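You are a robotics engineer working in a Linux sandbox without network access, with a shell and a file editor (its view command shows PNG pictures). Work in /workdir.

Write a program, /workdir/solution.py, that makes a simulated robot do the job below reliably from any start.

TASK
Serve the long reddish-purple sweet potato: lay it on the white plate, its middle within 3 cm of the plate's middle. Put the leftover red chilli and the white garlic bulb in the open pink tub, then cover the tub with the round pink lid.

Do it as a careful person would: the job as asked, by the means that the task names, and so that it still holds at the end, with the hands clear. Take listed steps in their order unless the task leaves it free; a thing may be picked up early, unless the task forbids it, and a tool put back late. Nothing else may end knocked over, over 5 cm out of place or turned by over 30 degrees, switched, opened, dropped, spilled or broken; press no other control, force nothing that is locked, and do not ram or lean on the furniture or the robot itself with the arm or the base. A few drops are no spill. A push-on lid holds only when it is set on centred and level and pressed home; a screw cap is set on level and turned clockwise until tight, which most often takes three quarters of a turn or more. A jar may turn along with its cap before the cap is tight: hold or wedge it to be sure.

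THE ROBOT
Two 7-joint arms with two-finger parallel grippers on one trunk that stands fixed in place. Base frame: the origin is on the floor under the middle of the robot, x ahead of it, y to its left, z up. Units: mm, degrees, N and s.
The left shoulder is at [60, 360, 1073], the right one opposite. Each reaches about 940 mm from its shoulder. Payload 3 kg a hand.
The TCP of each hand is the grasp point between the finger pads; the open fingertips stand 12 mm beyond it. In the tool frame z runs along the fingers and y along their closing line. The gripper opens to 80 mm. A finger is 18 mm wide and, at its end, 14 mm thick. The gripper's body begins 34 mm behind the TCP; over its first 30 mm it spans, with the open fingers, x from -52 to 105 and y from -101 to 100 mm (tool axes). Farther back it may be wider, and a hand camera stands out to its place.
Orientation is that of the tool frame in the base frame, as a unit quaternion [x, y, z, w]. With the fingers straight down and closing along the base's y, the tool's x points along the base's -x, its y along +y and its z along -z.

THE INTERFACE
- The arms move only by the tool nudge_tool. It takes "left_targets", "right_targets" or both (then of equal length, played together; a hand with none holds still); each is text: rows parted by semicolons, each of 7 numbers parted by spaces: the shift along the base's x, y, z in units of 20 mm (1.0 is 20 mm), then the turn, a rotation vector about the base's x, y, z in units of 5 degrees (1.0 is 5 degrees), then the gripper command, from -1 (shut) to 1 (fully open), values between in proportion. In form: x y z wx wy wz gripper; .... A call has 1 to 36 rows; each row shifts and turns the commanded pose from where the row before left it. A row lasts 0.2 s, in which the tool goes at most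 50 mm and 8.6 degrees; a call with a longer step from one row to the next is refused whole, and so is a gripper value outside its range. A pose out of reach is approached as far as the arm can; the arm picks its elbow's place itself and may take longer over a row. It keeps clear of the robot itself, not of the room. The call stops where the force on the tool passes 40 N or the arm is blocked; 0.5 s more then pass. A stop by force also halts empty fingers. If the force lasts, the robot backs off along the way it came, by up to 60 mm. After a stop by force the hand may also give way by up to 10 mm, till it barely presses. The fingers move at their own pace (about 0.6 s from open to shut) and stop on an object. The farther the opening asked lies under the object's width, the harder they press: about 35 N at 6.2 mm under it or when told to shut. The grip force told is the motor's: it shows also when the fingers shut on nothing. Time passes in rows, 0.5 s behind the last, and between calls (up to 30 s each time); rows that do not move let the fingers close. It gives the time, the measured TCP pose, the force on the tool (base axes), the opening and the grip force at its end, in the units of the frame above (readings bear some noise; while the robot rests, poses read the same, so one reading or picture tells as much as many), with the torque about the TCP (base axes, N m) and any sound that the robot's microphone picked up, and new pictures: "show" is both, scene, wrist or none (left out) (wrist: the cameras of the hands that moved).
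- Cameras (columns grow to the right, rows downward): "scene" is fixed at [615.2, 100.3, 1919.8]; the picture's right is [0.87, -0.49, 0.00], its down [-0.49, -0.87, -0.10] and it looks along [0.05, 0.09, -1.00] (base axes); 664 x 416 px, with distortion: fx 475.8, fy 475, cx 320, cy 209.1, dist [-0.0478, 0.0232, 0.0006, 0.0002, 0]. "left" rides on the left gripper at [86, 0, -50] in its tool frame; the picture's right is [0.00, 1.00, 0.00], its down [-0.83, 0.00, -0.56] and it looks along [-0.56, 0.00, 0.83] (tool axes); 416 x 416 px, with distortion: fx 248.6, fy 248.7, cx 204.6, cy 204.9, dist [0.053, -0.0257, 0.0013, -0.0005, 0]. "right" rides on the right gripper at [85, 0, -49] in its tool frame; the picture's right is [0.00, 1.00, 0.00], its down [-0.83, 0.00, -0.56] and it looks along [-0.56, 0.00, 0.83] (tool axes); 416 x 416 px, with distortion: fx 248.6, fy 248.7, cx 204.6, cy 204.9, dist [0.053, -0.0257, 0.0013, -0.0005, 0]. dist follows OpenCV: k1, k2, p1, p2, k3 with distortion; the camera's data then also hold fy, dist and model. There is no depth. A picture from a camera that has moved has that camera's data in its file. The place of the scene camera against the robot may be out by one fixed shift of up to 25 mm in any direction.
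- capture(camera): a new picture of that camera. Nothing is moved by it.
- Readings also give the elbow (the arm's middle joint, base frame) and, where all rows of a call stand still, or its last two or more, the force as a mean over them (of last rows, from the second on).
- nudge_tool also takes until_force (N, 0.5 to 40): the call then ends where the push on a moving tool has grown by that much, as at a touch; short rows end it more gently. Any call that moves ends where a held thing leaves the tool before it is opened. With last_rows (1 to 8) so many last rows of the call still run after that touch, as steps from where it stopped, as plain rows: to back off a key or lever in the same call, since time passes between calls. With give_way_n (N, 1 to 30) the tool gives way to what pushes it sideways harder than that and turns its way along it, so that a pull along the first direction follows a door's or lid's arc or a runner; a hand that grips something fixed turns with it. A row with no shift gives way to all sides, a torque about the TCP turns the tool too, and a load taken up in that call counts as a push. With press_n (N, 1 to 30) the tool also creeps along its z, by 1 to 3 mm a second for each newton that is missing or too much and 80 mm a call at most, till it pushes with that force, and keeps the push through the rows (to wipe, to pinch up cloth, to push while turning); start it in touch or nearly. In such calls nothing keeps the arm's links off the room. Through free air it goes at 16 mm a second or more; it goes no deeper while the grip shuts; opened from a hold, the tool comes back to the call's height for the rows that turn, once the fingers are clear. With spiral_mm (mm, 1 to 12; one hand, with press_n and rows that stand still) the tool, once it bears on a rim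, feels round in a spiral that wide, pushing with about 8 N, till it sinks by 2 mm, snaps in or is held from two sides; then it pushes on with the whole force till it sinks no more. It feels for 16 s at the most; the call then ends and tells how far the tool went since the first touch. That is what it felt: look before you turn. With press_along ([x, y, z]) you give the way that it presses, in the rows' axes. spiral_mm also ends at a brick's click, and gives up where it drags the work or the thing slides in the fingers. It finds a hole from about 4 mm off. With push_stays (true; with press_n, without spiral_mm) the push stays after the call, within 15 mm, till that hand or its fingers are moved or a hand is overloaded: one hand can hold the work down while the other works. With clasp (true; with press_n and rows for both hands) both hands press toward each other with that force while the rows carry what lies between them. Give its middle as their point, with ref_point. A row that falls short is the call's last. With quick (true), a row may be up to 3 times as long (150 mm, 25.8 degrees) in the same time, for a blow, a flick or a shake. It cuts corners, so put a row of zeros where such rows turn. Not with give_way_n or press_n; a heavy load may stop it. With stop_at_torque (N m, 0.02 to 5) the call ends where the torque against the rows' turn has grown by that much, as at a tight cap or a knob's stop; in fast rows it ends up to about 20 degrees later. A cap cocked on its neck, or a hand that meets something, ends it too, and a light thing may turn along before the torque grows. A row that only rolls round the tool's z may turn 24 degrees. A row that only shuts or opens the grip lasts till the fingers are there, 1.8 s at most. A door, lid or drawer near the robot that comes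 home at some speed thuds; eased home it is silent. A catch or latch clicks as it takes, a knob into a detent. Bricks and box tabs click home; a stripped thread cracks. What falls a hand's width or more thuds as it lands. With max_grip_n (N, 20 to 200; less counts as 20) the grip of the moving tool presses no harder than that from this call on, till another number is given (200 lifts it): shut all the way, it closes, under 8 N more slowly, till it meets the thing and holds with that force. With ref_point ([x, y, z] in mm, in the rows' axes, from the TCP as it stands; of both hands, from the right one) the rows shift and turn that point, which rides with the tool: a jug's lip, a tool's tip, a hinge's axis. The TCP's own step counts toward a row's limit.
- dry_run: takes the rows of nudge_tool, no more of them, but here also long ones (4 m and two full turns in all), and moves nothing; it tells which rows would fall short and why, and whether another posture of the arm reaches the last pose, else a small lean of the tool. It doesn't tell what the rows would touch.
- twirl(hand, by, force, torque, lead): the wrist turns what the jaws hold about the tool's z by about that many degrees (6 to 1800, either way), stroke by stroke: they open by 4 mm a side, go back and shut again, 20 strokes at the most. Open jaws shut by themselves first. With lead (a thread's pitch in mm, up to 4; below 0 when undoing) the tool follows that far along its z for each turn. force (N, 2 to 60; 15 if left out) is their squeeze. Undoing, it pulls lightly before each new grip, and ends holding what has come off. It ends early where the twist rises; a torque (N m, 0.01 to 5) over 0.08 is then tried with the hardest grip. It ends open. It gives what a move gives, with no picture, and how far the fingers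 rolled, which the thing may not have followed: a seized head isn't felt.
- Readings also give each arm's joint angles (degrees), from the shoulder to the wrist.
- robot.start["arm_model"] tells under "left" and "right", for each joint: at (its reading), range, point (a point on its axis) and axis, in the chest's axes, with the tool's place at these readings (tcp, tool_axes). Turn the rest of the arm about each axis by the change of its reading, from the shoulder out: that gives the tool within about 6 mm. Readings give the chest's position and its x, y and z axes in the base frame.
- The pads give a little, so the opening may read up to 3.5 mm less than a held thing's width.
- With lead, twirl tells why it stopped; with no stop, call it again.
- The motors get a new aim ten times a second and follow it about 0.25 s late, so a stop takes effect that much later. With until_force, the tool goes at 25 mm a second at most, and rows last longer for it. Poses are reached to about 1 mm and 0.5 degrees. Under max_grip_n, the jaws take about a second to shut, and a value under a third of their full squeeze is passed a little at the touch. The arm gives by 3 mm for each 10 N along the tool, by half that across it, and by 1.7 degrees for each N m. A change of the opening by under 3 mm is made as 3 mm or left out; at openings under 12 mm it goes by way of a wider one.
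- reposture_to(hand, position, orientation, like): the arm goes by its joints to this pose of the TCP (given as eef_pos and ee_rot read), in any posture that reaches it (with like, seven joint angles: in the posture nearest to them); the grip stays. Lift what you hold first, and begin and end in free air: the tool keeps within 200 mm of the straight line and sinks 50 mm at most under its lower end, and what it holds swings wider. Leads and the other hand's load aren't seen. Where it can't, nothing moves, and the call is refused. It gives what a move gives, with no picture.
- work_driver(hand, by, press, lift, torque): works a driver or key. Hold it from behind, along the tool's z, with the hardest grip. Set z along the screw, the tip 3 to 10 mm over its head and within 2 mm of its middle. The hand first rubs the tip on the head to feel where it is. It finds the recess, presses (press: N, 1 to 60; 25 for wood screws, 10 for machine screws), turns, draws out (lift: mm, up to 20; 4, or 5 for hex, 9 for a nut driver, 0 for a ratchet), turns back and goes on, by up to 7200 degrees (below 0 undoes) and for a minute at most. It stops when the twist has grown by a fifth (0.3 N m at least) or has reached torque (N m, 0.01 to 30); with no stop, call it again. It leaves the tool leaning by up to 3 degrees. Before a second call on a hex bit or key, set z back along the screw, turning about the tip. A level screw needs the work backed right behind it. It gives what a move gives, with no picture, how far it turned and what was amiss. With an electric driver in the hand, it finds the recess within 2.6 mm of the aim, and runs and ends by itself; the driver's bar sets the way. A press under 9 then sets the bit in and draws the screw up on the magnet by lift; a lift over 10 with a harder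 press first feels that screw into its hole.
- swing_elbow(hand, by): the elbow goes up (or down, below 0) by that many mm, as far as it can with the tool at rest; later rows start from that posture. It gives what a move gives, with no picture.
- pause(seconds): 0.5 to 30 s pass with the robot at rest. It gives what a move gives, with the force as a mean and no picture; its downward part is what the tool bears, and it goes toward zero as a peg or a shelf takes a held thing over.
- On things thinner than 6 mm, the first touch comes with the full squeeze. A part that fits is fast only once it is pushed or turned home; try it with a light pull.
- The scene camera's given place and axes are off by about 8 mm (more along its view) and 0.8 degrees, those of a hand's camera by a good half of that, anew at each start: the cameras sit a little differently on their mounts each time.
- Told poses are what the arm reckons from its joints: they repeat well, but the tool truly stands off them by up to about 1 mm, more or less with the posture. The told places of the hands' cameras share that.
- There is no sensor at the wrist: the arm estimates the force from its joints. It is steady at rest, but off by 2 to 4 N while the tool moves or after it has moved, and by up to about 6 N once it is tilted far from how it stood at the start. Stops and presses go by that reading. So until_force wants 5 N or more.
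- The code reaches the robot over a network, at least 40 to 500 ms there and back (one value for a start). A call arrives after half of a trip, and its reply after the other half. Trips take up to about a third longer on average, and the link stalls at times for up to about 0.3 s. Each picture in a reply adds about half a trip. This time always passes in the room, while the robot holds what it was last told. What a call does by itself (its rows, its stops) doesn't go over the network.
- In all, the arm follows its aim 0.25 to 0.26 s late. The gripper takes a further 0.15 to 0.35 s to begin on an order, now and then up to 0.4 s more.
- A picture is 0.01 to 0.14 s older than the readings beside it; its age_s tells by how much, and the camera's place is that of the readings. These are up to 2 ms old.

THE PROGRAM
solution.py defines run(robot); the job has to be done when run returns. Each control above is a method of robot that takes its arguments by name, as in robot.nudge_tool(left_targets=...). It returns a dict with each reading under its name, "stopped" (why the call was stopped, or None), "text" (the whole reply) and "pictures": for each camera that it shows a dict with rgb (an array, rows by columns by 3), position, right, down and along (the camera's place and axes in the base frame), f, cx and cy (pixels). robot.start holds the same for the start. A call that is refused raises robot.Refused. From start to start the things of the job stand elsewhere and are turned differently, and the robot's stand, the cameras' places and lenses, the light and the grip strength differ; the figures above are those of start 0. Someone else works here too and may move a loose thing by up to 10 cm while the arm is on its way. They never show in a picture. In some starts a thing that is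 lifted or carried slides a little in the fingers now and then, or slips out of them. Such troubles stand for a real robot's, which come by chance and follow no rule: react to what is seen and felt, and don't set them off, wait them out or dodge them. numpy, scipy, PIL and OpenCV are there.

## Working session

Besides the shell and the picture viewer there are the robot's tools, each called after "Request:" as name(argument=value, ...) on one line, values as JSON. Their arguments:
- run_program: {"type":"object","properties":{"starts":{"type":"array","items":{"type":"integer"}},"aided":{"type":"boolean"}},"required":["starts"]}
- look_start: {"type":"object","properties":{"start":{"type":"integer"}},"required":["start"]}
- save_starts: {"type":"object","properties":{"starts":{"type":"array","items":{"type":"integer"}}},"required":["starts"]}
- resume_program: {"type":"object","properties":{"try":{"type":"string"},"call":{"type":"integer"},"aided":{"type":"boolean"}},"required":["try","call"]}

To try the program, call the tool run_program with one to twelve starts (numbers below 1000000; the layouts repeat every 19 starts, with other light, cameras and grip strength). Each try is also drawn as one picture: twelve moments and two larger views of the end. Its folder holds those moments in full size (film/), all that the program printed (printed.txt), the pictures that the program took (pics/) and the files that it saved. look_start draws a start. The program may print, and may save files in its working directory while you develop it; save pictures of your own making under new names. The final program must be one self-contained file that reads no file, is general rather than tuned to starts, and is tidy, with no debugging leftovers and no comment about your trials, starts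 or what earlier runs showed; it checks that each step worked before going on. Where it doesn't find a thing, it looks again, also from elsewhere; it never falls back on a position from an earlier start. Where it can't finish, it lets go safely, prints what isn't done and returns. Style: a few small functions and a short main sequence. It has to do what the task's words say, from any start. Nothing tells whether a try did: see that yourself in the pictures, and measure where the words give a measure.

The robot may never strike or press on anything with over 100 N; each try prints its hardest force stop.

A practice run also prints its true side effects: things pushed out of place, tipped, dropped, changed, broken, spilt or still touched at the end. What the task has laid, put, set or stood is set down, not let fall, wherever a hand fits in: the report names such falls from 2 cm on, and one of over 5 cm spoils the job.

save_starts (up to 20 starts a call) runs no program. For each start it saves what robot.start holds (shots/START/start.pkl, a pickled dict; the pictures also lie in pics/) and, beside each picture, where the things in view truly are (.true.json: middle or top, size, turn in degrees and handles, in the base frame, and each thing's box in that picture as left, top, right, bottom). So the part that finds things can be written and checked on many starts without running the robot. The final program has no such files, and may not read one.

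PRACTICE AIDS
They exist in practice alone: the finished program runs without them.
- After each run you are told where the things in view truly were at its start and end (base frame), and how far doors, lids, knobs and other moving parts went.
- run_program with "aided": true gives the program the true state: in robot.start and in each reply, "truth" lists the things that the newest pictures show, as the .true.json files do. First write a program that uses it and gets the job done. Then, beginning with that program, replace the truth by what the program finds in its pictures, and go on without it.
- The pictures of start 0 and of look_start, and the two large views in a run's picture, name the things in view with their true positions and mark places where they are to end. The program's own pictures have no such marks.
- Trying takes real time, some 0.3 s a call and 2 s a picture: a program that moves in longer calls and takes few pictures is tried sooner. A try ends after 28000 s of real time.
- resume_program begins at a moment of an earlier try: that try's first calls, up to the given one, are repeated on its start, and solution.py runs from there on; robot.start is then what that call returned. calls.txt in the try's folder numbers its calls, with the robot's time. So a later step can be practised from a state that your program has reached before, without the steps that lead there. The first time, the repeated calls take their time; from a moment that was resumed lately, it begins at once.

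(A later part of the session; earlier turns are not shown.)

```bash
cd /workdir; cat mk.sh; wc -l src/*; cat src/a_head.py; cat src/d_act.py
```

```text
#!/bin/bash
cd /workdir/src
case $1 in
 aided) cat a_head.py z_log.py b_aided.py c_plan.py d_act.py > ../solution.py;;
 dev) cat a_head.py z_log.py b_see.py c_plan.py d_act.py > ../solution.py;;
 exp) cat a_head.py z_log.py b_aided.py c_plan.py d_act.py ../$2 > ../solution.py;;
 final) cat a_head.py b_see.py c_plan.py d_act.py | grep -v '#DBG' > ../solution.py;;
esac
cd ..; python3 -c "import solution" && wc -l solution.py
  160 src/a_head.py
   23 src/b_aided.py
  242 src/b_see.py
  206 src/c_plan.py
  334 src/d_act.py
   18 src/z_log.py
  983 total
"""Serve the sweet potato on the plate, put the chilli and the garlic in the tub, and cover it.

The left arm does the work. Lengths are in mm and angles in degrees. Places are given in the
counter's frame: its origin is the top's front corner by the wall, x runs into the counter,
y along its front edge and z up. A pose is [x, y, z, lean x, lean y, spin]: the TCP, how far the
fingers lean from straight down toward x and y, and how far the hand is turned about them.
"""
from collections import namedtuple

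import cv2
import numpy as np
from numpy.linalg import norm
from scipy.optimize import differential_evolution, least_squares
from scipy.spatial.transform import Rotation

DOWN = Rotation.from_quat([0, 1, 0, 0])
UP = np.array([0, 0, 1, 0, 0, 0])
REACH = 714                                    # shoulder to wrist, arm nearly straight
CAMERA, CAMERA_AXIS = np.array([86, 0, -50]), np.array([-0.56, 0, 0.83])

COUNTER_HEIGHT, COUNTER_DEPTH, SINK_EDGE = 860, 600, 545
FURNITURE = np.array([                         # boxes to keep out of: low corner, high corner
    [[-15, -400, -99], [900, 0, 900]],         # side wall
    [[212, 0, 0], [900, 40, 110]],             # leaning chopping board, foot
    [[212, 0, 0], [900, 31, 470]],             # leaning chopping board, upper part
    [[330, 0, 405], [900, 1200, 900]],         # rack
    [[170, 0, 680], [900, 1200, 900]]], np.float32)     # wall cupboard
SIEVE = (386, 479, 310, 77, 18)                # hangs from the rack: middle, radius, half thickness

# Each thing as upright solids in a row: (place along the thing, foot radius, top radius, height).
SOLIDS = {
    "potato": [(-35, 21, 21, 42), (0, 23, 23, 42), (35, 21, 21, 42)],
    "chilli": [(along, 10, 10, 15) for along in (-44, -22, 0, 22, 44)],
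    "garlic": [(0, 25, 25, 46)],
    "plate": [(0, 100, 100, 21)],
    "tub": [(0, 84, 108, 126)],
    "lid": [(0, 120, 120, 14), (0, 80, 80, 25), (0, 12, 12, 44)],
    "mug": [(0, 41, 41, 100), (52, 12, 12, 90), (68, 12, 12, 90)],
}
TUB_INSIDE = (78, 102.5, 126)
TUB_FLOOR, PLATE_FLOOR, LID_SEAT = 4, 4, 126
SUPPORTS = [("tub", 80, TUB_FLOOR), ("plate", 95, PLATE_FLOOR), ("lid", 115, 20)]
DEBUG = False #DBG

# How to take hold: the TCP's height, the opening before and while holding, the squeeze, the
# wanted shift and pitch toward the camera's side, and the leeway in shift, roll and yaw.
Grip = namedtuple("Grip", "height opening holding force shift pitch leeway")
GRIPS = {
    "potato": Grip(20, 72, (30, 56), 20, 0, 0, (10, 10, 8)),
    "chilli": Grip(0, 40, (5, 23), 20, 23, 20, (2, 3, 8)),
    "garlic": Grip(21, 72, (34, 57), 30, 0, 0, (0.5, 8, 999)),
    "lid": Grip(41, 48, (7, 27), 40, 0, 0, (1, 3, 999)),
}

APPROACH, RELEASE, TUB_RISE = 70, 8, 135
EASY_REACH, HOOK = 845, (-68, 0, 112)
BESIDE_SIEVE = np.array([SIEVE[0] + 12, SIEVE[1] - 100, 0])
STEPS = [("potato", "plate"), ("chilli", "tub"), ("garlic", "tub"), ("lid", "tub")]
TOLERANCE = {"potato": 18, "chilli": 80, "garlic": 80, "lid": 10}
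VIEWS = [((200, 340, 0), 400, -10), ((200, 300, 0), 400, -100), ((190, 340, 0), 420, -180)]
PARKED = np.array([260, -260, 1250])           # of the right hand, in the base frame
FOODS = ["potato", "chilli", "garlic"]
Thing = namedtuple("Thing", "place yaw")       # middle of its foot; direction of its long axis
Load = namedtuple("Load", "name thing grasp opening balls")


class Trouble(Exception):
    """A step did not go as it should."""


# ---------------------------------------------------------------- geometry

def turn(yaw):
    return Rotation.from_rotvec(np.multiply.outer(yaw, [0, 0, 1]), degrees=True)


def unit(vectors):
    return vectors / norm(vectors, axis=-1, keepdims=True)


def bearing(vector):
    return np.degrees(np.arctan2(vector[..., 1], vector[..., 0]))


def rotation(pose):
    """The tool's orientation in a pose, or in each of many."""
    lean = pose[..., [4, 3, 3]] * [1, -1, 0]
    return Rotation.from_rotvec(lean, degrees=True) * turn(pose[..., 5]) * DOWN


def slant(poses):
    """How far the hand's camera looks away from straight down."""
    return np.degrees(np.arccos(-rotation(poses).apply(unit(CAMERA_AXIS))[:, 2]))


def pose_of(place, tool, spin_near):
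    """The pose of a tool's place and orientation, with the spin that is nearest to spin_near."""
    along = tool.apply([0, 0, 1])
    lean = along[:2] * np.degrees(np.arccos(min(-along[2], 1))) / max(norm(along[:2]), 1e-9)
    spin = (rotation(np.r_[place, lean, 0]).inv() * tool).as_rotvec(degrees=True)[2]
    return np.r_[place, lean, spin_near + (180 - spin - spin_near) % 360 - 180]


def block(sections, step):
    """Points on a block through rectangular sections (x0, x1, y0, y1, z), as balls of no size."""
    points = []
    for near, far in zip(sections, sections[1:]):
        size = np.abs([far[1] - far[0], far[3] - far[2], far[4] - near[4]])
        grid = np.stack(np.meshgrid(*[np.linspace(0, 1, int(s / step) + 2) for s in size]), -1)
        u, v, w = grid[(grid[..., :2] % 1 == 0).any(-1)].T
        x0, x1, y0, y1, z = np.outer(near, 1 - w) + np.outer(far, w)
        points.append(np.c_[x0 + u * (x1 - x0), y0 + v * (y1 - y0), z, 0 * z])
    return np.unique(np.vstack(points), axis=0)


def hand_balls(opening, step):
    """The hand as balls (x, y, z, radius) in the tool frame."""
    finger = block([(-9, 9, 0, 14, 12), (-10, 10, 0, 26, -34)], step) + [0, opening / 2, 0, 0]
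    body = block([(-16, 16, -93, 93, -34), (-16, 16, -100, 100, -42), (-21, 21, -100, 100, -98)], step)
    bracket = block([(-52, -29, -16, 16, -46), (-52, -29, -16, 16, -80)], step)
    camera = [[89, 0, -63, 22], [62, 0, -77, 8], [45, 0, -85, 8]]
    flange = [[0, -93, -106, 11], [0, 50, -135, 40]] + [[0, 0, z, 45] for z in (-125, -165, -205, -250)]
    return np.vstack([finger, finger * [1, -1, 1, 1], body, bracket, camera, flange])


def thing_balls(name, thing):
    """A thing as balls (x, y, z, radius) in the counter's frame."""
    balls = []
    for along, radius, _, height in SOLIDS[name]:
        spokes = np.arange(0, 360, 12) if radius > height else np.zeros(1)
        ring = turn(spokes).apply([radius - height / 2 if radius > height else 0, 0, height / 2])
        ring += thing.place + turn(thing.yaw).apply([along, 0, 0])
        balls.append(np.c_[ring, np.full(len(ring), height / 2)])
    return np.vstack(balls)


def placed(balls, poses):
    """The centres of balls that ride with the tool, for each pose: [axis, pose, ball]."""
    axes = rotation(poses).as_matrix().transpose(1, 0, 2).astype(np.float32)
    return axes @ balls[:, :3].T.astype(np.float32) + poses.T[:3, :, None].astype(np.float32)


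def solid_gaps(points, place, foot, top, height):
    """How far points lie outside an upright solid's side, and how far above its top."""
    x, y, z = points - np.float32(place)[:, None, None]
    side = np.sqrt(x * x + y * y) - foot - (top - foot) / height * z.clip(0, height)
    return side, z - height


def distance(excess):
    """The signed distance from a body, given how far a point lies beyond each of its faces."""
    excess = np.asarray(excess)
    return np.sqrt((excess.clip(0) ** 2).sum(0)) + np.minimum(excess.max(0), 0)


def cheapest(cost, bounds, rounds=40):
    """The values within the bounds for which cost, given many rows of values, is least."""
    found = differential_evolution(lambda values: cost(values.T), bounds, maxiter=rounds, popsize=10,
                                   tol=0, seed=0, recombination=0.9, polish=False, vectorized=True, updating="deferred")
    return found.x, found.fun


# ---------------------------------------------------------------- moving

def as_rows(places, tools, gripper):
    """The rows of nudge_tool that lead through the places and orientations of the base frame."""
    turns = (tools[1:] * tools[:-1].inv()).as_rotvec(degrees=True)
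    steps = np.c_[np.diff(places, axis=0) / 20, turns / 5, np.full(len(turns), gripper)]
    return [" ".join(f"{value:.4f}" for value in step) for step in steps]


def park_right_arm(robot):
    """Draw the right hand off the wall, straight back from the counter, and to its own side."""
    place = np.array(robot.start["right_eef_pos"])
    for _ in range(3):
        corners = np.array([place, place + [-30, 25, 0], [PARKED[0], place[1] + 25, place[2]], PARKED])
        places = np.vstack([*np.linspace(corners[:-1], corners[1:], 11, endpoint=False, axis=1), PARKED])
        rows = as_rows(places, Rotation.identity(len(places)), 1)
        place = np.array(robot.nudge_tool(right_targets="; ".join(rows))["right_eef_pos"])
        if norm(place - PARKED) < 30:
            return
    raise Trouble("the right arm does not get out of the way")


class Hand:
    """The left hand, moved in the counter's frame."""

    def __init__(self, robot):
        self.robot, self.reply, self.gripper = robot, robot.start, 1
        self.heading, self.corner = turn(0), np.zeros(3)
        self.reframe(turn(0), [0, 0, COUNTER_HEIGHT])

    def reframe(self, heading, origin):
        """Take for the counter's frame one that is given in the frame used so far."""
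        self.heading, self.corner = self.heading * heading, self.corner + self.heading.apply(origin)
        start = self.robot.start
        self.shoulder = self.local(np.add(start["chest position"], start["arm_model"]["left"]["point"][0]))
        self.read(self.reply)

    def local(self, place):
        return self.heading.inv().apply(place - self.corner)

    def read(self, reply):
        place = self.local(np.array(reply["left_eef_pos"]))
        tool = self.heading.inv() * Rotation.from_quat(reply["left_ee_rot"])
        self.pose = pose_of(place, tool, bearing(place - self.shoulder) + reply["left_joint angles"][6])
        self.opening, self.reply = reply["left_opening"], reply

    def path(self, poses, step):
        """The poses after each row, on straight lines through the given ones."""
        path = [self.pose]
        for pose in poses:
            change = pose - path[-1]
            count = int(max(norm(change[:3]) / step, norm(change[3:]) / 7)) + 1
            path.extend(np.linspace(path[-1], pose, count + 1)[1:])
        return path[1:]

    def move(self, poses, step=35, **options):
        """Go through the poses. Returns why the hand was stopped, or None."""
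        path = np.array([self.pose] + self.path(poses, step))
        rows = as_rows(self.heading.apply(path[:, :3]), self.heading * rotation(path), self.gripper)
        for first in range(0, len(rows), 36):
            reply = self.robot.nudge_tool(left_targets="; ".join(rows[first:first + 36]), **options)
            self.read(reply)
            if reply["stopped"]:
                break
        log("move", self, poses[-1]) #DBG
        return reply["stopped"]

    def go(self, poses, step=35):
        """Go through free air."""
        stopped = self.move(poses, step)
        if stopped or norm(self.pose - poses[-1]) > 12:
            raise Trouble(f"the hand did not get where it was to go ({stopped or 'out of reach'})")

    def sweep(self, poses, step):
        """Go a long way in stages, and bring the elbow back up after each: turns make it sink."""
        path = self.path(poses, step)
        stages = int(np.abs(np.diff([self.pose] + path, axis=0)[:, 3:]).sum() / 90) + 1
        for stage in np.array_split(path, stages):
            self.go(stage, 50)
            self.read(self.robot.swing_elbow(hand="left", by=300))
            log("swing", self, stage[-1]) #DBG

    def feel(self, pose):
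        """Go slowly toward a pose until something is touched twice. Returns the way that is left."""
        for _ in range(4):
            before = self.pose
            if not self.move([pose], step=5, until_force=6) or norm(self.pose - before) < 3:
                break
        return norm(self.pose[:3] - pose[:3])

    def rise(self, height, step=15):
        self.go([self.pose + height * UP], step)

    def set_opening(self, opening, **options):
        self.gripper = np.clip(opening / 40 - 1, -1, 1)
        rows = [f"0 0 0 0 0 0 {self.gripper:.4f}"] * 3
        self.read(self.robot.nudge_tool(left_targets="; ".join(rows), **options))
        log("grip", self, self.pose) #DBG


# ---------------------------------------------------------------- the job

class Job:
    """Looks at the counter, and takes and places things on it."""

    def __init__(self, robot):
        self.hand = Hand(robot)
        self.eye, self.plan = Eye(self.hand), Planner(self.hand.shoulder)
        self.things, self.load = self.plan.things, None

    def travel(self, goal):
        way = self.plan.route(self.hand.pose, goal, self.hand.opening, self.load)
        self.hand.sweep(way, 25 if self.load else 35)

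    def picture_of(self, *view):
        self.travel(self.plan.view(*view))
        if not self.load and self.hand.opening < 60:
            self.hand.set_opening(80)
        return self.eye.picture()

    def spot(self, picture, name, last=None, lenience=0):
        """Bring a thing's place up to date if the picture shows it, and tell whether it does."""
        thing = picture.search(name, last, lenience)
        note_sighting(self, name, thing, lenience) #DBG
        if thing:
            self.things[name] = picture.supported(name, thing, self.things)
        return thing is not None

    def align(self, pictures, headings, play):
        """Move the frame onto the counter, as the first of the pictures shows it."""
        frame = find_counter(pictures[0], headings, play)
        for part in [self.hand] + pictures:
            part.reframe(*frame)
        self.plan.shoulder = self.hand.shoulder

    def survey(self):
        """Find the counter and the things on it, and calibrate the cameras on them."""
        pictures = [self.eye.picture("scene")]
        self.align(pictures, bearing(pictures[0].middle()) + np.arange(-55, 35, 0.5), play=6)
        pictures += [self.picture_of(*view) for view in VIEWS]
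        self.eye.calibrate(pictures)
        self.align(pictures, np.arange(-3, 3, 0.2), play=0)
        for picture in pictures:
            for name in OUTLINES:
                self.spot(picture, name)
        for name in OUTLINES:
            if name not in self.things and name != "mug":
                self.find(name)

    def find(self, name):
        """Look for a thing from above where it was last seen, and then from elsewhere."""
        last = self.things.get(name)
        for view in ([(last.place, 340)] if last else []) + VIEWS[::-1] + [None]:
            picture = self.picture_of(*view) if view else self.eye.picture("scene")
            for other in OUTLINES:
                if other != name and other in self.things and not self.load:
                    self.spot(picture, other, self.things[other])
            if last and self.spot(picture, name, last, LENIENCE) or self.spot(picture, name):
                return
        raise Trouble(f"the {name} is not to be seen")

    def confirm(self, name):
        """Look at a thing from close by; False if it cannot be made out there."""
        if self.load and self.load.name == "lid":
            return True                        # the lid fills the picture
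        picture = self.eye.picture()
        return self.spot(picture, name, self.things[name]) or picture.agrees(name, self.things[name])

    def apart(self, name, other):
        return norm(self.things[name].place[:2] - self.things[other].place[:2])

    def approach(self, name, choose, height):
        """Go to this height above the chosen pose and look again; choose anew while the thing moves."""
        for attempt in range(5):
            before, pose = self.things[name].place, choose()
            self.travel(pose + height * UP)
            if not self.confirm(name) and attempt % 2 == 0:
                print("unconfirmed", name) #DBG
                self.find(name)
            elif norm(shift := self.things[name].place - before) < 8:
                pose[:3] += shift
                self.hand.go([pose + height * UP])
                return pose
        raise Trouble(f"the {name} does not stay in its place")

    def holds(self, name):
        least, most = GRIPS[name].holding
        return least < self.hand.opening < most

    def check_hold(self, name):
        if not self.holds(name):
            raise Trouble(f"the {name} is not in the hand")

    def pick(self, name):
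        grip = GRIPS[name]
        if name == "lid":
            self.draw_lid_nearer()
        self.hand.set_opening(grip.opening)
        grasp = self.approach(name, lambda: self.plan.grasp(name), APPROACH)
        if self.hand.feel(grasp) > 5:
            raise Trouble(f"something is in the way of the fingers at the {name}")
        self.hand.set_opening(0, max_grip_n=grip.force)
        self.check_hold(name)
        thing, grasp = self.things.pop(name), self.hand.pose
        balls = thing_balls(name, thing)
        balls[:, :3] = rotation(grasp).inv().apply(balls[:, :3] - grasp[:3])
        self.load = Load(name, thing, grasp, self.hand.opening, balls)
        self.hand.rise(20, step=8)
        self.check_hold(name)

    def unload(self, place):
        """Note that the thing that was held is now at about this place."""
        load, self.load = self.load, None
        self.things[load.name] = Thing(place, load.thing.yaw + self.hand.pose[5] - load.grasp[5])

    def set_on(self, goal, height):
        """Set the held thing on the middle of another."""
        def choose():
            return self.plan.set_down(self.load, self.things[goal].place + [0, 0, height], [goal])

        pose = self.approach(goal, choose, 45)
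        self.check_hold(self.load.name)
        self.hand.feel(pose - 12 * UP)
        self.hand.rise(2)
        self.hand.set_opening(self.hand.opening + 22)
        self.unload(self.things[goal].place + [0, 0, height])
        self.hand.rise(APPROACH)

    def set_into_tub(self):
        """Let the held thing go as low in the tub as the hand gets; leave with narrow fingers."""
        pose = self.approach("tub", lambda: self.plan.into_tub(self.load), TUB_RISE)
        self.check_hold(self.load.name)
        if self.hand.feel(pose - 2 * UP) > 9:
            self.hand.go([pose + TUB_RISE * UP], step=10)
            raise Trouble("the hand does not get down into the tub")
        self.check_hold(self.load.name)
        note_release(self, pose) #DBG
        held = self.hand.opening
        for widen in (RELEASE, 2 * RELEASE, 3 * RELEASE):
            self.hand.set_opening(held + widen)
            self.hand.set_opening(held - 8)
            if self.hand.opening < held - 5:
                break
            self.hand.rise(3)
        self.unload(self.things["tub"].place + [0, 0, TUB_FLOOR])
        self.hand.go([pose + TUB_RISE * UP], step=10)

    def reach_to(self, name, spot, shift):
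        """Bring the shut fingers above a spot of a thing, ready to draw it by shift."""
        self.hand.set_opening(0)
        return self.approach(name, lambda: self.plan.stroke(name, self.things[name].place + spot, shift), APPROACH)

    def draw_tub_nearer(self):
        """The hand gets deep into the tub only within easy reach: hook its wall and slide it a little."""
        self.find("tub")
        excess = norm((self.things["tub"].place - self.hand.shoulder)[:2]) - EASY_REACH
        if excess > 10:
            shift = np.r_[-15 - min(excess, 28), 0, 0, 0, 0, 0]
            pose = self.reach_to("tub", HOOK, shift)
            if self.hand.feel(pose) < 5:
                self.hand.move([pose + shift], step=5, until_force=10)
                self.hand.go([pose + shift * 0.7])
            self.hand.rise(APPROACH)
            self.find("tub")

    def draw_lid_nearer(self):
        """While the knob is hard to get at, slide the lid out from under the sieve by the fingertips."""
        for _ in range(4):
            way = BESIDE_SIEVE - self.things["lid"].place
            if norm(way) < 25 or way[2] or self.plan.is_handy("lid"):
                return
            shift = np.r_[unit(way) * min(norm(way), 35), 0, 0, 0]
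            self.hand.feel(self.reach_to("lid", 97 * unit(way) + [0, 0, 29], shift) - 12 * UP)
            self.hand.move([self.hand.pose + shift], step=5, press_n=10, press_along=[0, 0, -1])
            self.hand.rise(APPROACH)
            self.find("lid")

    def back_off(self):
        """After a mishap: keep what is still held, else open the hand, and draw back."""
        if self.load and not self.holds(self.load.name):
            self.unload(self.hand.pose[:3] * [1, 1, 0])
        elif not self.load:
            self.hand.set_opening(self.hand.opening + 10)
        if self.hand.pose[2] < 110:
            self.hand.move([self.hand.pose + 60 * UP], step=10)

    def let_go(self):
        """Lower what is still held until it is borne, open the hand and draw it back."""
        if self.load:
            self.hand.feel(self.hand.pose - (self.hand.pose[2] - 10) * UP)
            self.hand.set_opening(self.hand.opening + 22)
            self.hand.move([self.hand.pose + 60 * UP], step=10)

    def put(self, name, goal):
        """Bring a thing to its goal, and see that it is there; try again after a mishap."""
        for _ in range(6):
            try:
                if not self.load:
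                    self.pick(name)
                if goal == "plate":
                    self.set_on(goal, PLATE_FLOOR)
                elif name == "lid":
                    self.set_on(goal, LID_SEAT)
                else:
                    self.set_into_tub()
            except Trouble as trouble:
                print(f"Trying again: {trouble}.")
                self.back_off()
                if self.load and name != "lid":
                    self.find(goal)
            if not self.load:
                self.find(name)
                if self.apart(name, goal) < TOLERANCE[name]:
                    return
        raise Trouble(f"the {name} would not go to the {goal}")


def run(robot):
    job, steps = Job(robot), list(STEPS)
    try:
        park_right_arm(robot)
        job.survey()
        while steps:
            if steps[0][0] == "chilli":
                job.draw_tub_nearer()
            job.put(*steps[0])
            steps.pop(0)
        job.find("potato")
    except Trouble as trouble:
        print(f"Stopped because {trouble}. Not done:", ", ".join(f"{name} to {goal}" for name, goal in steps))
        job.let_go()
    finally: finish(job) #DBG
```

```bash
cd /workdir; cat src/b_see.py; cat src/c_plan.py; cat src/z_log.py
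```

```text
# ---------------------------------------------------------------- seeing

# A thing's outline is that of an ellipsoid (a ring if flat): its half axes, the height of its
# middle, the range of its redness, a mix of tones that falls by about one across its edge, and
# the share of that edge that has to be found.
Outline = namedtuple("Outline", "half height redness mix needed")
OUTLINES = {
    "plate": Outline((99.5, 99.5, 0.1), 19, (-0.07, 0.09), (-4, 0, 4), 0.7),
    "tub": Outline((107.5, 107.5, 0.1), 126, (0.2, 0.8), (14, 0, 0), 0.7),
    "lid": Outline((120.5, 120.5, 0.1), 3, (0.08, 0.21), (14, 0, 2), 0.65),
    "mug": Outline((41, 41, 0.1), 100, (-0.07, 0.09), (-6, 0, 6), 0.8),
    "potato": Outline((54, 23, 20), 20, (0.33, 0.7), (5, 0, 0), 0.75),
    "chilli": Outline((43, 8, 7), 7, (0.55, 2), (4, 0, 0), 0.65),
    "garlic": Outline((24.5, 24.5, 20), 18, (-0.04, 0.27), (-3, -12, 5), 0.78),
}
KNOB = Outline((11.5, 11.5, 5), 39, None, (14, 0, 0), None)
FIXED_EDGES = [                                # start, size, and weights for the rise in lightness
    ((6, 0), (0, 270), (-20, 0)), ((6, 270), (0, 270), (-20, 0)),           # front lip
    ((486, 621), (0, 150), (25, 0)), ((495, 621), (0, 150), (-25, 0)),      # rim behind the sink
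    ((129, 540), (270, 0), (0, 70)), ((129, 549), (270, 0), (0, -70)),      # rim beside the sink
    ((216, 36), (84, 0), (0, -25)),                                         # foot of the board
    ((21, -18), (180, 0), (0, -70))]                                        # foot of the wall
LENIENCE = 0.15
Sighting = namedtuple("Sighting", "found shown thing")      # shares of the edge: found, and in view
MOUNT_PLAY = np.array([[15, 15, 20, 0.8, 0.8, 0.8], [4, 4, 7, 0.4, 0.4, 0.4]])      # scene, hand


def tones(rgb):
    """A picture as redness, blueness and lightness: log(red / green), log(blue / green), log(green)."""
    red, green, blue = cv2.split(np.log(cv2.GaussianBlur(rgb.astype(np.float32), (0, 0), 0.8) + 4))
    return cv2.merge([red - green, blue - green, green])


def steel_tone(shot):
    """The commonest grey of a picture of the counter; it shows the camera's colour cast."""
    pixels = tones(shot["rgb"])[::4, ::4].reshape(-1, 3)
    grey = np.median(pixels, axis=0)
    for _ in range(6):
        grey = np.median(pixels[norm((pixels - grey)[:, :2], axis=1) < 0.05], axis=0)
    return grey


def grid(low, high, step, z=0):
    """A table of points in a level rectangle."""
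    return np.stack(np.meshgrid(np.arange(low[0], high[0], step), np.arange(low[1], high[1], step), z, indexing="ij"), -1)[:, :, 0]


class Picture:
    """A picture's tones against those of steel, to be read at points in space."""

    def __init__(self, shot, grey):
        self.lens = np.array([[shot["f"], 0, shot["cx"]], [0, shot["fy"], shot["cy"]], [0, 0, 1]])
        maps = cv2.initUndistortRectifyMap(self.lens, np.array(shot["dist"]), None, self.lens,
                                           shot["rgb"].shape[1::-1], cv2.CV_32F)
        self.tones = cv2.remap(tones(shot["rgb"]) - grey, *maps, cv2.INTER_LINEAR, borderValue=[np.nan] * 3)
        self.place, self.axes = np.array(shot["position"]), np.array([shot["right"], shot["down"], shot["along"]])

    def reframe(self, heading, origin):
        self.place, self.axes = heading.inv().apply(self.place - origin), heading.inv().apply(self.axes)

    def correct(self, error):
        """Allow for a camera that is shifted and turned on its mount by this much, in its own axes."""
        self.place = self.place + error[:3] @ self.axes
        self.axes = Rotation.from_rotvec(error[3:] @ self.axes, degrees=True).apply(self.axes)

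    def corrected(self, points, error):
        """Where points that were seen at their height would be, were the camera corrected."""
        rays = points - self.place
        shift = error[:3] @ self.axes + np.cross(np.radians(error[3:]) @ self.axes, rays)
        return points + shift - rays * shift[..., 2:] / rays[..., 2:]

    def middle(self):
        """The point of the counter's top that the camera looks at."""
        return self.place - self.axes[2] * self.place[2] / self.axes[2, 2]

    def pixels(self, points):
        spots = np.float32((points - self.place) @ (self.lens @ self.axes).T)
        return spots[..., :2] / spots[..., 2:].clip(1)

    def at(self, points):
        """The tones at a table of points; not a number where a point is out of view."""
        return cv2.remap(self.tones, self.pixels(points), None, cv2.INTER_LINEAR, borderValue=[np.nan] * 3)

    def silhouette(self, outline, places, yaw, count):
        """Points round the outline of a thing at each of the places, and their outward normals."""
        axes, middles = turn(yaw).as_matrix(), places + [0, 0, outline.height]
        view = unit((self.place - middles) @ axes / outline.half)
        first = unit([1, 0, 0] - view * view[:, :1])
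        angles = np.arange(count)[:, None] * 2 * np.pi / count
        ring = np.cos(angles) * first[:, None] + np.sin(angles) * np.cross(view, first)[:, None]
        return middles[:, None] + ring * outline.half @ axes.T, unit(ring / outline.half) @ axes.T

    def guesses(self, outline, near, span, floor):
        """The few places on the counter within span of near at which an outline has most contrast."""
        length, width, _ = outline.half
        step = max(3.7, width / 16)
        places = grid([0.7 * width] * 2, [COUNTER_DEPTH, SINK_EDGE], step, floor).reshape(-1, 3)
        inside = turn(np.arange(0, 360, 45)).apply([0.6 * width, 0, outline.height])
        redness = self.at(places[:, None] + inside)[..., 0]
        alike = ((redness > outline.redness[0]) & (redness < outline.redness[1])).sum(1) >= 4
        places = places[alike & (norm(places[:, :2] - near[:2], axis=1) < span)]
        if not len(places):
            return
        yaws, scores = np.arange(0, 180, 10) if length > width else [0], []
        for yaw in yaws:
            points, normals = self.silhouette(outline, places, yaw, 24)
            contrast = (self.at(points - step * normals) - self.at(points + step * normals)) @ outline.mix
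            scores.append(np.nansum(contrast.clip(-0.3, 1), axis=1) / 24)
        scores = np.array(scores)
        for _ in range(3):
            yaw, best = np.unravel_index(scores.argmax(), scores.shape)
            if scores[yaw, best] > 0.25:
                yield Thing(places[best], yaws[yaw])
            scores[:, norm(places - places[best], axis=1) < 15] = 0

    def fit(self, outline, thing):
        """Draw an outline onto the edges near it, letting it swell or shrink a little."""
        swell = 0
        for span in (9, 6, 4, 4):
            (points,), (normals,) = self.silhouette(outline, thing.place[None], thing.yaw, 90)
            pixel = norm(points - self.place, axis=1).mean() / self.lens[0, 0]
            offsets = swell + np.linspace(-span, span, 41)
            inner, outer = [self.at(points[:, None] + normals[:, None] * (offsets + side)[:, None]) @ outline.mix
                            for side in (-1.5 * pixel, 1.5 * pixel)]
            shown, contrast = np.isfinite(inner + outer).all(1), np.nan_to_num(inner - outer)
            edges, strong = offsets[contrast.argmax(1)], shown & (contrast.max(1) > 0.4)
            lever = np.cross(points - thing.place, normals)[:, 2] * np.pi / 180
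            effects = np.c_[normals[:, :2], lever, np.ones(90)][strong]
            change = least_squares(lambda c: np.r_[effects @ c - edges[strong], c / 20, [c[3]] * 6],
                                   [0, 0, 0, swell], loss="cauchy").x
            thing, swell = Thing(thing.place + [*change[:2], 0], thing.yaw + change[2]), change[3].clip(-4, 4)
        return Sighting((np.abs(effects @ change - edges[strong]) < 2.5).sum() / 90, shown.mean(), thing)

    def with_handle(self, mug):
        """The mug, turned toward the light ridge of its handle; None if that does not show."""
        yaws = np.arange(0, 360, 3)
        spokes = np.stack([turn(yaws).apply([radius, 0, 80]) for radius in (56, 62, 68)], axis=1)
        light = self.at(mug.place + spokes)[..., 2]
        ridge = (light - np.maximum(np.roll(light, 4, 0), np.roll(light, -4, 0))).clip(0, 0.6).sum(1)
        return Thing(mug.place, yaws[ridge.argmax()]) if ridge.max() > 0.7 else None

    def balanced(self, chilli):
        """The chilli, placed at the middle of its red area: its outline tapers at one end."""
        offsets = grid([-72, -16], [73, 17], 1) @ turn(chilli.yaw).as_matrix().T
        _, areas = cv2.connectedComponents(np.uint8(self.at(chilli.place + offsets + [0, 0, 7])[..., 0] > 0.42))
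        return Thing(chilli.place + offsets[areas == areas[72, 16]].mean(0), chilli.yaw)

    def search(self, name, last=None, lenience=0):
        """A thing as this picture shows it, near where it was last or anywhere; None if it does not."""
        outline = OUTLINES[name]
        near, span = (last.place, 115) if last else (self.place, np.inf)
        sightings = [self.fit(outline, guess) for floor in ([0, LID_SEAT] if name == "lid" else [0])
                     for guess in self.guesses(outline, near, span, floor)]
        found, shown, thing = max(sightings, key=lambda sighting: sighting.found, default=(0, 0, None))
        if name == "lid" and found > 0.35 and shown < 0.7:
            found, shown, thing = self.fit(KNOB, thing)
        if found < outline.needed - lenience:
            return None
        return self.with_handle(thing) if name == "mug" else self.balanced(thing) if name == "chilli" else thing

    def agrees(self, name, thing):
        """Whether the part of a thing that is in view lies where it is thought to."""
        found, shown, fitted = self.fit(OUTLINES[name], thing)
        return found >= 0.45 * shown and norm(fitted.place - thing.place) < 7

    def supported(self, name, thing, things):
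        """A small thing that was seen as if on the counter, raised onto what is under it."""
        for other, radius, height in SUPPORTS:
            if name in FOODS and other in things and norm((thing.place - things[other].place)[:2]) < radius:
                ray = self.place - thing.place - [0, 0, OUTLINES[name].height]
                return Thing(thing.place + ray * (things[other].place[2] + height) / ray[2], thing.yaw)
        return thing


def find_counter(picture, headings, play):
    """The counter's heading and front corner: where its fixed edges show, each within play mm."""
    middle, step = picture.middle(), 3

    def slopes(heading, span):
        points = middle + grid([-span] * 2, [span] * 2, step) @ turn(heading).as_matrix().T
        return points, np.nan_to_num(np.dstack(np.gradient(picture.at(points)[..., 2], step))).clip(-0.05, 0.05)

    def straightness(heading):
        _, slope = slopes(heading, 500)
        return (slope[..., 0].sum(1) ** 2).sum() + (slope[..., 1].sum(0) ** 2).sum()

    heading = max(headings, key=straightness)
    points, slope = slopes(heading, 1100)
    score = 0
    for start, size, lighter in FIXED_EDGES:
        strength = cv2.blur(slope @ lighter, tuple(np.array(size[::-1]) // step + 1), anchor=(0, 0)).clip(-0.5, 1)
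        strength = cv2.dilate(strength, np.ones((2 * play // step + 1,) * 2)) + strength / 10
        score = score + np.roll(strength, -np.array(start) // step, (0, 1))
    if score.max() < 4:
        raise Trouble("the counter is not to be seen")
    return turn(heading), points.reshape(-1, 3)[score.argmax()]


def mount_errors(pictures):
    """The errors of the scene camera (first picture) and the hand's that bring the pictures to agree."""
    seen = [(number, kind, thing.place + [0, 0, OUTLINES[name].height])
            for number, picture in enumerate(pictures) for kind, name in enumerate(OUTLINES)
            if name != "chilli" and (thing := picture.search(name))]

    def misfit(values):
        errors, places = values[:12].reshape(2, 6), values[12:].reshape(-1, 2)
        gaps = [pictures[number].corrected(middle, errors[min(number, 1)])[:2] - places[kind]
                for number, kind, middle in seen]
        return np.r_[np.ravel(gaps), np.ravel(errors / MOUNT_PLAY)]

    rough = least_squares(misfit, np.zeros(12 + 2 * len(OUTLINES)), loss="soft_l1").x
    return least_squares(misfit, rough, loss="cauchy", f_scale=2).x[:12].reshape(2, 6)


class Eye:
    """Takes pictures in the counter's frame, with the cameras' known errors allowed for."""

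    def __init__(self, hand):
        self.hand, self.greys = hand, {}
        self.errors = {"scene": np.zeros(6), "left": np.zeros(6)}

    def picture(self, camera="left"):
        hand = self.hand
        shot = hand.robot.capture(camera=camera)["pictures"][camera]
        note_picture(self, camera, shot) #DBG
        picture = Picture(shot, self.greys.setdefault(camera, steel_tone(shot)))
        picture.reframe(hand.heading, hand.corner)
        picture.correct(self.errors[camera])
        if camera == "left":
            gap = max(hand.opening / 2 - 4, 0)
            tips = hand.pose[:3] + rotation(hand.pose).apply([[13, -gap, 12], [13, gap, 12]])
            (left, top), (right, _) = picture.pixels(tips).astype(int)
            picture.tones[top:, :left] = picture.tones[top:, right:] = np.nan
        return picture

    def calibrate(self, pictures):
        """Learn the cameras' errors from a scene picture and several of the hand's, and correct these."""
        self.errors["scene"], self.errors["left"] = mount_errors(pictures)
        for number, picture in enumerate(pictures):
            picture.correct(self.errors["left" if number else "scene"])


# ---------------------------------------------------------------- planning

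class Planner:
    """Chooses poses and routes that are in reach and clear of the furniture and the things."""

    TIGHT, FORBIDDEN = 50, 400                 # costs above which a pose is cramped, or impossible

    def __init__(self, shoulder):
        self.shoulder = shoulder
        self.things = {}

    def ahead(self, place):
        return bearing(place[..., :3] - self.shoulder)

    def wrist(self, poses):
        """The wrist with the elbow up: its joint, housing and forearm, its twist and its bend."""
        axes = rotation(poses).as_matrix()
        along, flange = axes[:, :, 2], poses[:, :3] - 207 * axes[:, :, 2]
        elbow = self.shoulder + [0, 0, 200]
        for _ in range(3):
            side = unit(np.cross(elbow - flange, along))
            joint = flange + 88 * np.cross(along, side)
            stretch = norm(self.shoulder - joint, axis=1, keepdims=True)
            back = (self.shoulder - joint) / stretch
            rise = np.arccos(((stretch ** 2 + 47600) / (786 * stretch)).clip(-1, 1)) + 0.21
            forearm = np.cos(rise) * back + np.sin(rise) * unit([0, 0, 1] - back * back[:, 2:])
            elbow = joint + 384 * forearm
        twist = np.degrees(np.arctan2((axes[:, :, 0] * side).sum(1), -(axes[:, :, 1] * side).sum(1)))
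        twist += 360 * np.round((poses[:, 5] - self.ahead(poses) - twist) / 360)
        bend = np.degrees(np.arcsin((forearm * np.cross(along, side)).sum(1)))
        parts = np.stack([joint, joint + 72 * side, joint + 50 * side + 110 * forearm]).T
        return parts.astype(np.float32), twist, bend

    def gaps(self, points, without):
        """The distance from each point to the nearest piece of furniture or thing."""
        x, y, z = points - np.float32(SIEVE[:3])[:, None, None]
        gaps = distance([np.sqrt(y * y + z * z) - SIEVE[3], np.abs(x) - SIEVE[4]])
        for low, high in FURNITURE[..., None, None]:
            gaps = np.minimum(gaps, distance(np.maximum(low - points, points - high)))
        for name, thing in self.things.items():
            for along, *size in SOLIDS[name] * (name not in without):
                place = thing.place + turn(thing.yaw).apply([along, 0, 0])
                gaps = np.minimum(gaps, distance(solid_gaps(points, place, *size)))
        return gaps

    def strain(self, poses, balls, without=(), margin=20):
        """The cost of each pose: mild within margin of something, steep if it cannot be taken."""
        shape, poses = poses.shape[:-1], poses.reshape(-1, 6)
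        wrist, twist, bend = self.wrist(poses)
        points = np.concatenate([placed(balls, poses), wrist], axis=2)
        radii = np.r_[balls[:, 3], 53, 53, 50].astype(np.float32)
        gap = (self.gaps(points, without) - radii).min(1)
        stretch = norm(wrist[:, :, 0].T - self.shoulder, axis=1)
        faults = np.array([1 - gap, -(points[2] - radii).min(1) - 1, stretch - REACH, 255 - stretch,
                           twist - 105, -198 - twist, 10 - bend])
        return (np.maximum(margin - gap, 0) ** 2 / 20 + 200 * faults.clip(0).sum(0)).reshape(shape)

    def best_pose(self, poses_of, cost, ranges, purpose, rounds, limit=FORBIDDEN):
        found = [cheapest(lambda v: cost(poses_of(v), v), bounds, rounds) for bounds in ranges]
        if DEBUG: print([(f[0].round(),round(f[1],1)) for f in found]) #DBG
        values, least = min(found, key=lambda candidate: candidate[1])
        if least > limit:
            raise Trouble(f"no clear pose in reach to {purpose}")
        return poses_of(values[None])[0]

    def view(self, target, height, twist=-165):
        """A pose that shows the target from above, with the hand turned by about twist."""
        spin, hand = self.ahead(np.array(target)) + twist, hand_balls(80, 30)

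        def poses_of(v):
            camera = CAMERA + np.outer(v[:, 0], CAMERA_AXIS + [0.1, 0, 0.07])
            return np.c_[target - rotation(np.c_[v[:, :3], v[:, 1:]]).apply(camera), v[:, 1:]]

        def cost(poses, v):
            return ((slant(poses) / 8) ** 2 + ((v[:, 0] - height) / 25) ** 2 + ((poses[:, 5] - spin) / 12) ** 2
                    + self.sideways(poses) + self.strain(poses, hand, margin=45))

        bounds = [(height - 90, height + 60), (-45, 45), (-45, 45), (spin - 50, spin + 50)]
        return self.best_pose(poses_of, cost, [bounds], "look", 20)

    def sideways(self, poses):
        """The cost of leaning across the arm, which swings the wrist and the elbow about."""
        return (turn(-self.ahead(poses)).apply(poses[:, 3:] * [1, 1, 0])[:, 1] / 12) ** 2

    def grasp(self, name, limit=FORBIDDEN):
        """A pose that takes a thing by its middle, and leaves room to lift it."""
        thing, grip = self.things[name], GRIPS[name]
        axis, hand = turn(thing.yaw).apply([1, 0, 0]), hand_balls(grip.opening, 18)
        tips, body = hand[hand[:, 2] == 12], hand[hand[:, 2] < -30]
        below = [other for other, _, _ in SUPPORTS if thing.place[2] > 0 and other in self.things
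                 and norm(self.things[other].place[:2] - thing.place[:2]) < 110]

        def poses_of(v):
            poses = np.c_[0 * v[:, :3], v[:, 1:]]
            camera_side = rotation(poses).apply([1, 0, 0])
            way = np.outer(np.sign(camera_side @ axis), axis)
            poses[:, 2] = np.maximum(grip.height, 0.5 - placed(tips, poses)[2].min(1))
            poses[:, :3] += thing.place + way * v[:, :1]
            return poses

        def cost(poses, v):
            axes = np.degrees(np.arcsin(rotation(poses).as_matrix().clip(-1, 1)))
            skew = np.degrees(np.arcsin((rotation(poses).apply([0, 1, 0]) @ axis).clip(-1, 1)))
            off = np.c_[v[:, 0] - grip.shift, axes[:, 2, 1], skew] / grip.leeway
            approach = np.linspace(poses, poses + APPROACH * UP, 3)
            twist = poses[:, 5] - self.ahead(poses)
            return ((off ** 2).sum(1) + ((axes[:, 2, 0] + grip.pitch) / 15) ** 2 + ((twist + 130) / 70) ** 2
                    + (slant(poses) / 50) ** 4 + self.sideways(poses) / 4 + self.strain(poses, body, margin=12)
                    + self.strain(approach, hand, [name] + below).max(0)
                    + self.strain(poses + [-45, 10, 125, 0, 0, 0], body, margin=30))

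        ahead, shifts = self.ahead(thing.place), (-2 * grip.leeway[0], grip.shift + grip.leeway[0])
        ranges = [[shifts, (-45, 50), (-45, 45), (ahead + twist, ahead + twist + 90)] for twist in (-200, -110, -20)]
        return self.best_pose(poses_of, cost, ranges, f"take the {name}", 35, limit)

    def is_handy(self, name):
        try:
            return self.grasp(name, self.TIGHT) is not None
        except Trouble:
            return False

    def set_down(self, load, target, without):
        """A pose that stands the held thing on the target as it stood before, turned as suits."""
        balls = np.vstack([hand_balls(load.opening + 20, 18), load.balls])

        def poses_of(v):
            lean = turn(v[:, 0]).apply(load.grasp[3:] * [1, 1, 0])[:, :2]
            return np.c_[target + turn(v[:, 0]).apply(load.grasp[:3] - load.thing.place), lean, load.grasp[5] + v]

        def cost(poses, v):
            way = np.linspace(poses, poses + APPROACH * UP, 3)
            return (v[:, 0] / 60) ** 2 + self.sideways(poses) / 4 + self.strain(way, balls, without).max(0)

        return self.best_pose(poses_of, cost, [[(-180, 180)]], f"set the {load.name} down", 25)

    def into_tub(self, load):
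        """The pose that brings the held thing lowest in the tub: one end of the hand dips in."""
        tub, hand = self.things["tub"], hand_balls(load.opening + RELEASE, 7)
        balls = np.vstack([hand[hand[:, 2] > -140], load.balls, load.balls + [0, 0, 20, 0]])
        outline = hand_balls(load.opening + RELEASE, 30)

        def cost(poses, v):
            side, above = solid_gaps(placed(balls, v), [0, 0, 0], *TUB_INSIDE)
            room = (distance([-side, above]) - balls[:, 3]).min(1)
            heights = placed(load.balls, v)[2] - load.balls[:, 3] - TUB_FLOOR
            return (heights.mean(1) + 20 * np.maximum(-room, 0) + np.maximum(-heights.min(1), 0)
                    + self.strain(np.stack([poses, poses + TUB_RISE * UP]), outline, ["tub", "chilli"], 15).max(0))

        ahead = self.ahead(tub.place)
        ways = [[(-30, 60), (-60, 60), (40, 100), (5, 50), (-40, 35), (ahead + twist, ahead + twist + 90)]
                for twist in (-220, -170, 30)]
        return self.best_pose(lambda v: v + np.r_[tub.place, 0, 0, 0], cost, ways, "reach into the tub", 130)

    def stroke(self, name, spot, shift):
        """A pose that sets the shut fingers on a spot of a thing, with room to draw it by shift."""
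        hand, ahead = hand_balls(0, 18), self.ahead(spot)

        def cost(poses, v):
            way = np.stack([poses + APPROACH * UP, poses, poses + shift / 2, poses + shift])
            return (((v - [0, 0, ahead - 160]) / 20) ** 2).sum(1) + self.strain(way, hand, [name]).max(0)

        ranges = [[(-20, 50), (-40, 40), (ahead + twist, ahead + twist + 110)] for twist in (-200, -10)]
        return self.best_pose(lambda v: np.c_[np.tile(spot, (len(v), 1)), v], cost, ranges, f"draw the {name}", 30)

    def hazard(self, poses):
        """The cost of carrying a thing high, or above a place from which it could not be fetched."""
        x, y, z = np.moveaxis(poses, -1, 0)[:3]
        beyond = np.maximum(50 - x, 0) + np.maximum(y - SINK_EDGE + 50, 0)
        if "mug" in self.things:
            beyond = beyond + np.maximum(75 - norm(poses[..., :2] - self.things["mug"].place[:2], axis=-1), 0)
        return beyond / 3 + z / 20

    def route(self, start, goal, opening, load=None):
        """Poses that lead from start to goal: straight if that is clear, else by two corners."""
        balls = np.vstack([hand_balls(opening, 30)] + ([load.balls] if load else []))
        direct = self.strain(np.linspace(start, goal, 25), balls, margin=30)
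        if not load and direct.max() <= max(direct[0], direct[-1]) < self.FORBIDDEN:
            return [goal]

        def corners(v):
            ways = np.tile([start, start, goal, goal], (len(v), 1, 1))
            ways[:, 1:3, :3] += v[:, :6].reshape(-1, 2, 3)
            ways[:, 1:3, 3:] = start[3:] + v[:, 6:, None] * (goal - start)[3:]
            return ways

        def cost(v):
            ways = corners(v)
            poses = np.linspace(ways[:, :-1], ways[:, 1:], 11)[1:]
            lengths = norm(np.diff(ways, axis=1) * [1, 1, 1, 2, 2, 2], axis=2)
            strain = self.strain(poses, balls, margin=30)
            if load:
                strain += self.hazard(poses) + np.maximum(min(start[2], goal[2]) - poses[..., 2], 0)
            return ((strain.mean(0) + 10) * lengths).sum(1) / 300 + strain.max((0, 2)) / 4

        for rounds in (20, 80):
            values, _ = cheapest(cost, [(-150, 90), (-120, 120), (-40, 170)] * 2 + [(0, 1)] * 2, rounds)
            way = corners(values[None])[0]
            strain = self.strain(np.linspace(way[:-1], way[1:], 25), balls)
            if strain.max() < strain[0, 0] + 12:
                break
        if DEBUG: print(way.round(),strain.max(0),strain[0,0],rounds) #DBG
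        if strain.max() > strain[0, 0] + self.FORBIDDEN:
            raise Trouble("no clear way for the hand")
        return way[1:]

import pickle
np.set_printoptions(precision=1,suppress=True,linewidth=200)
LOG=[];RECORD=[]
def log(what,h,want):
    r=h.reply
    LOG.append(f"{r['time']:.1f} {what} {h.pose} err {h.pose-want} F {r['left_contact_force']} q {np.round(r['left_joint angles'])} op {h.opening} {r['stopped'] or ''}")
def finish(job):
    h=job.hand
    open('log.txt','w').write('\n'.join(LOG));pickle.dump(dict(pics=RECORD,heading=h.heading.as_rotvec(degrees=True)[2],corner=h.corner,errors=job.eye.errors,things={k:tuple(v) for k,v in job.things.items()}),open('record2.pkl','wb'))
def note_picture(eye,camera,shot):
    RECORD.append((camera,shot['position'],eye.hand.opening,eye.hand.pose));LOG.append(f' PIC {len(RECORD)-1} {camera}')
def note_sighting(job,name,thing,lenience):
    old=job.things.get(name)
    if thing or lenience: LOG.append(f"   {name} {thing.place if thing else None} {thing.yaw if thing else 0:.0f} moved {norm((thing.place-old.place)[:2]) if thing and old else 0:.1f}")
def note_release(job,pose):
    h=job.hand;L=job.load;z=placed(L.balls,h.pose[None])[2,0]-L.balls[:,3]
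    LOG.append(' REL');print('REL',L.name,'z %.0f short %.1f low %.0f mean %.0f'%(h.pose[2],h.pose[2]-pose[2],z.min()-4,z.mean()-4))
```

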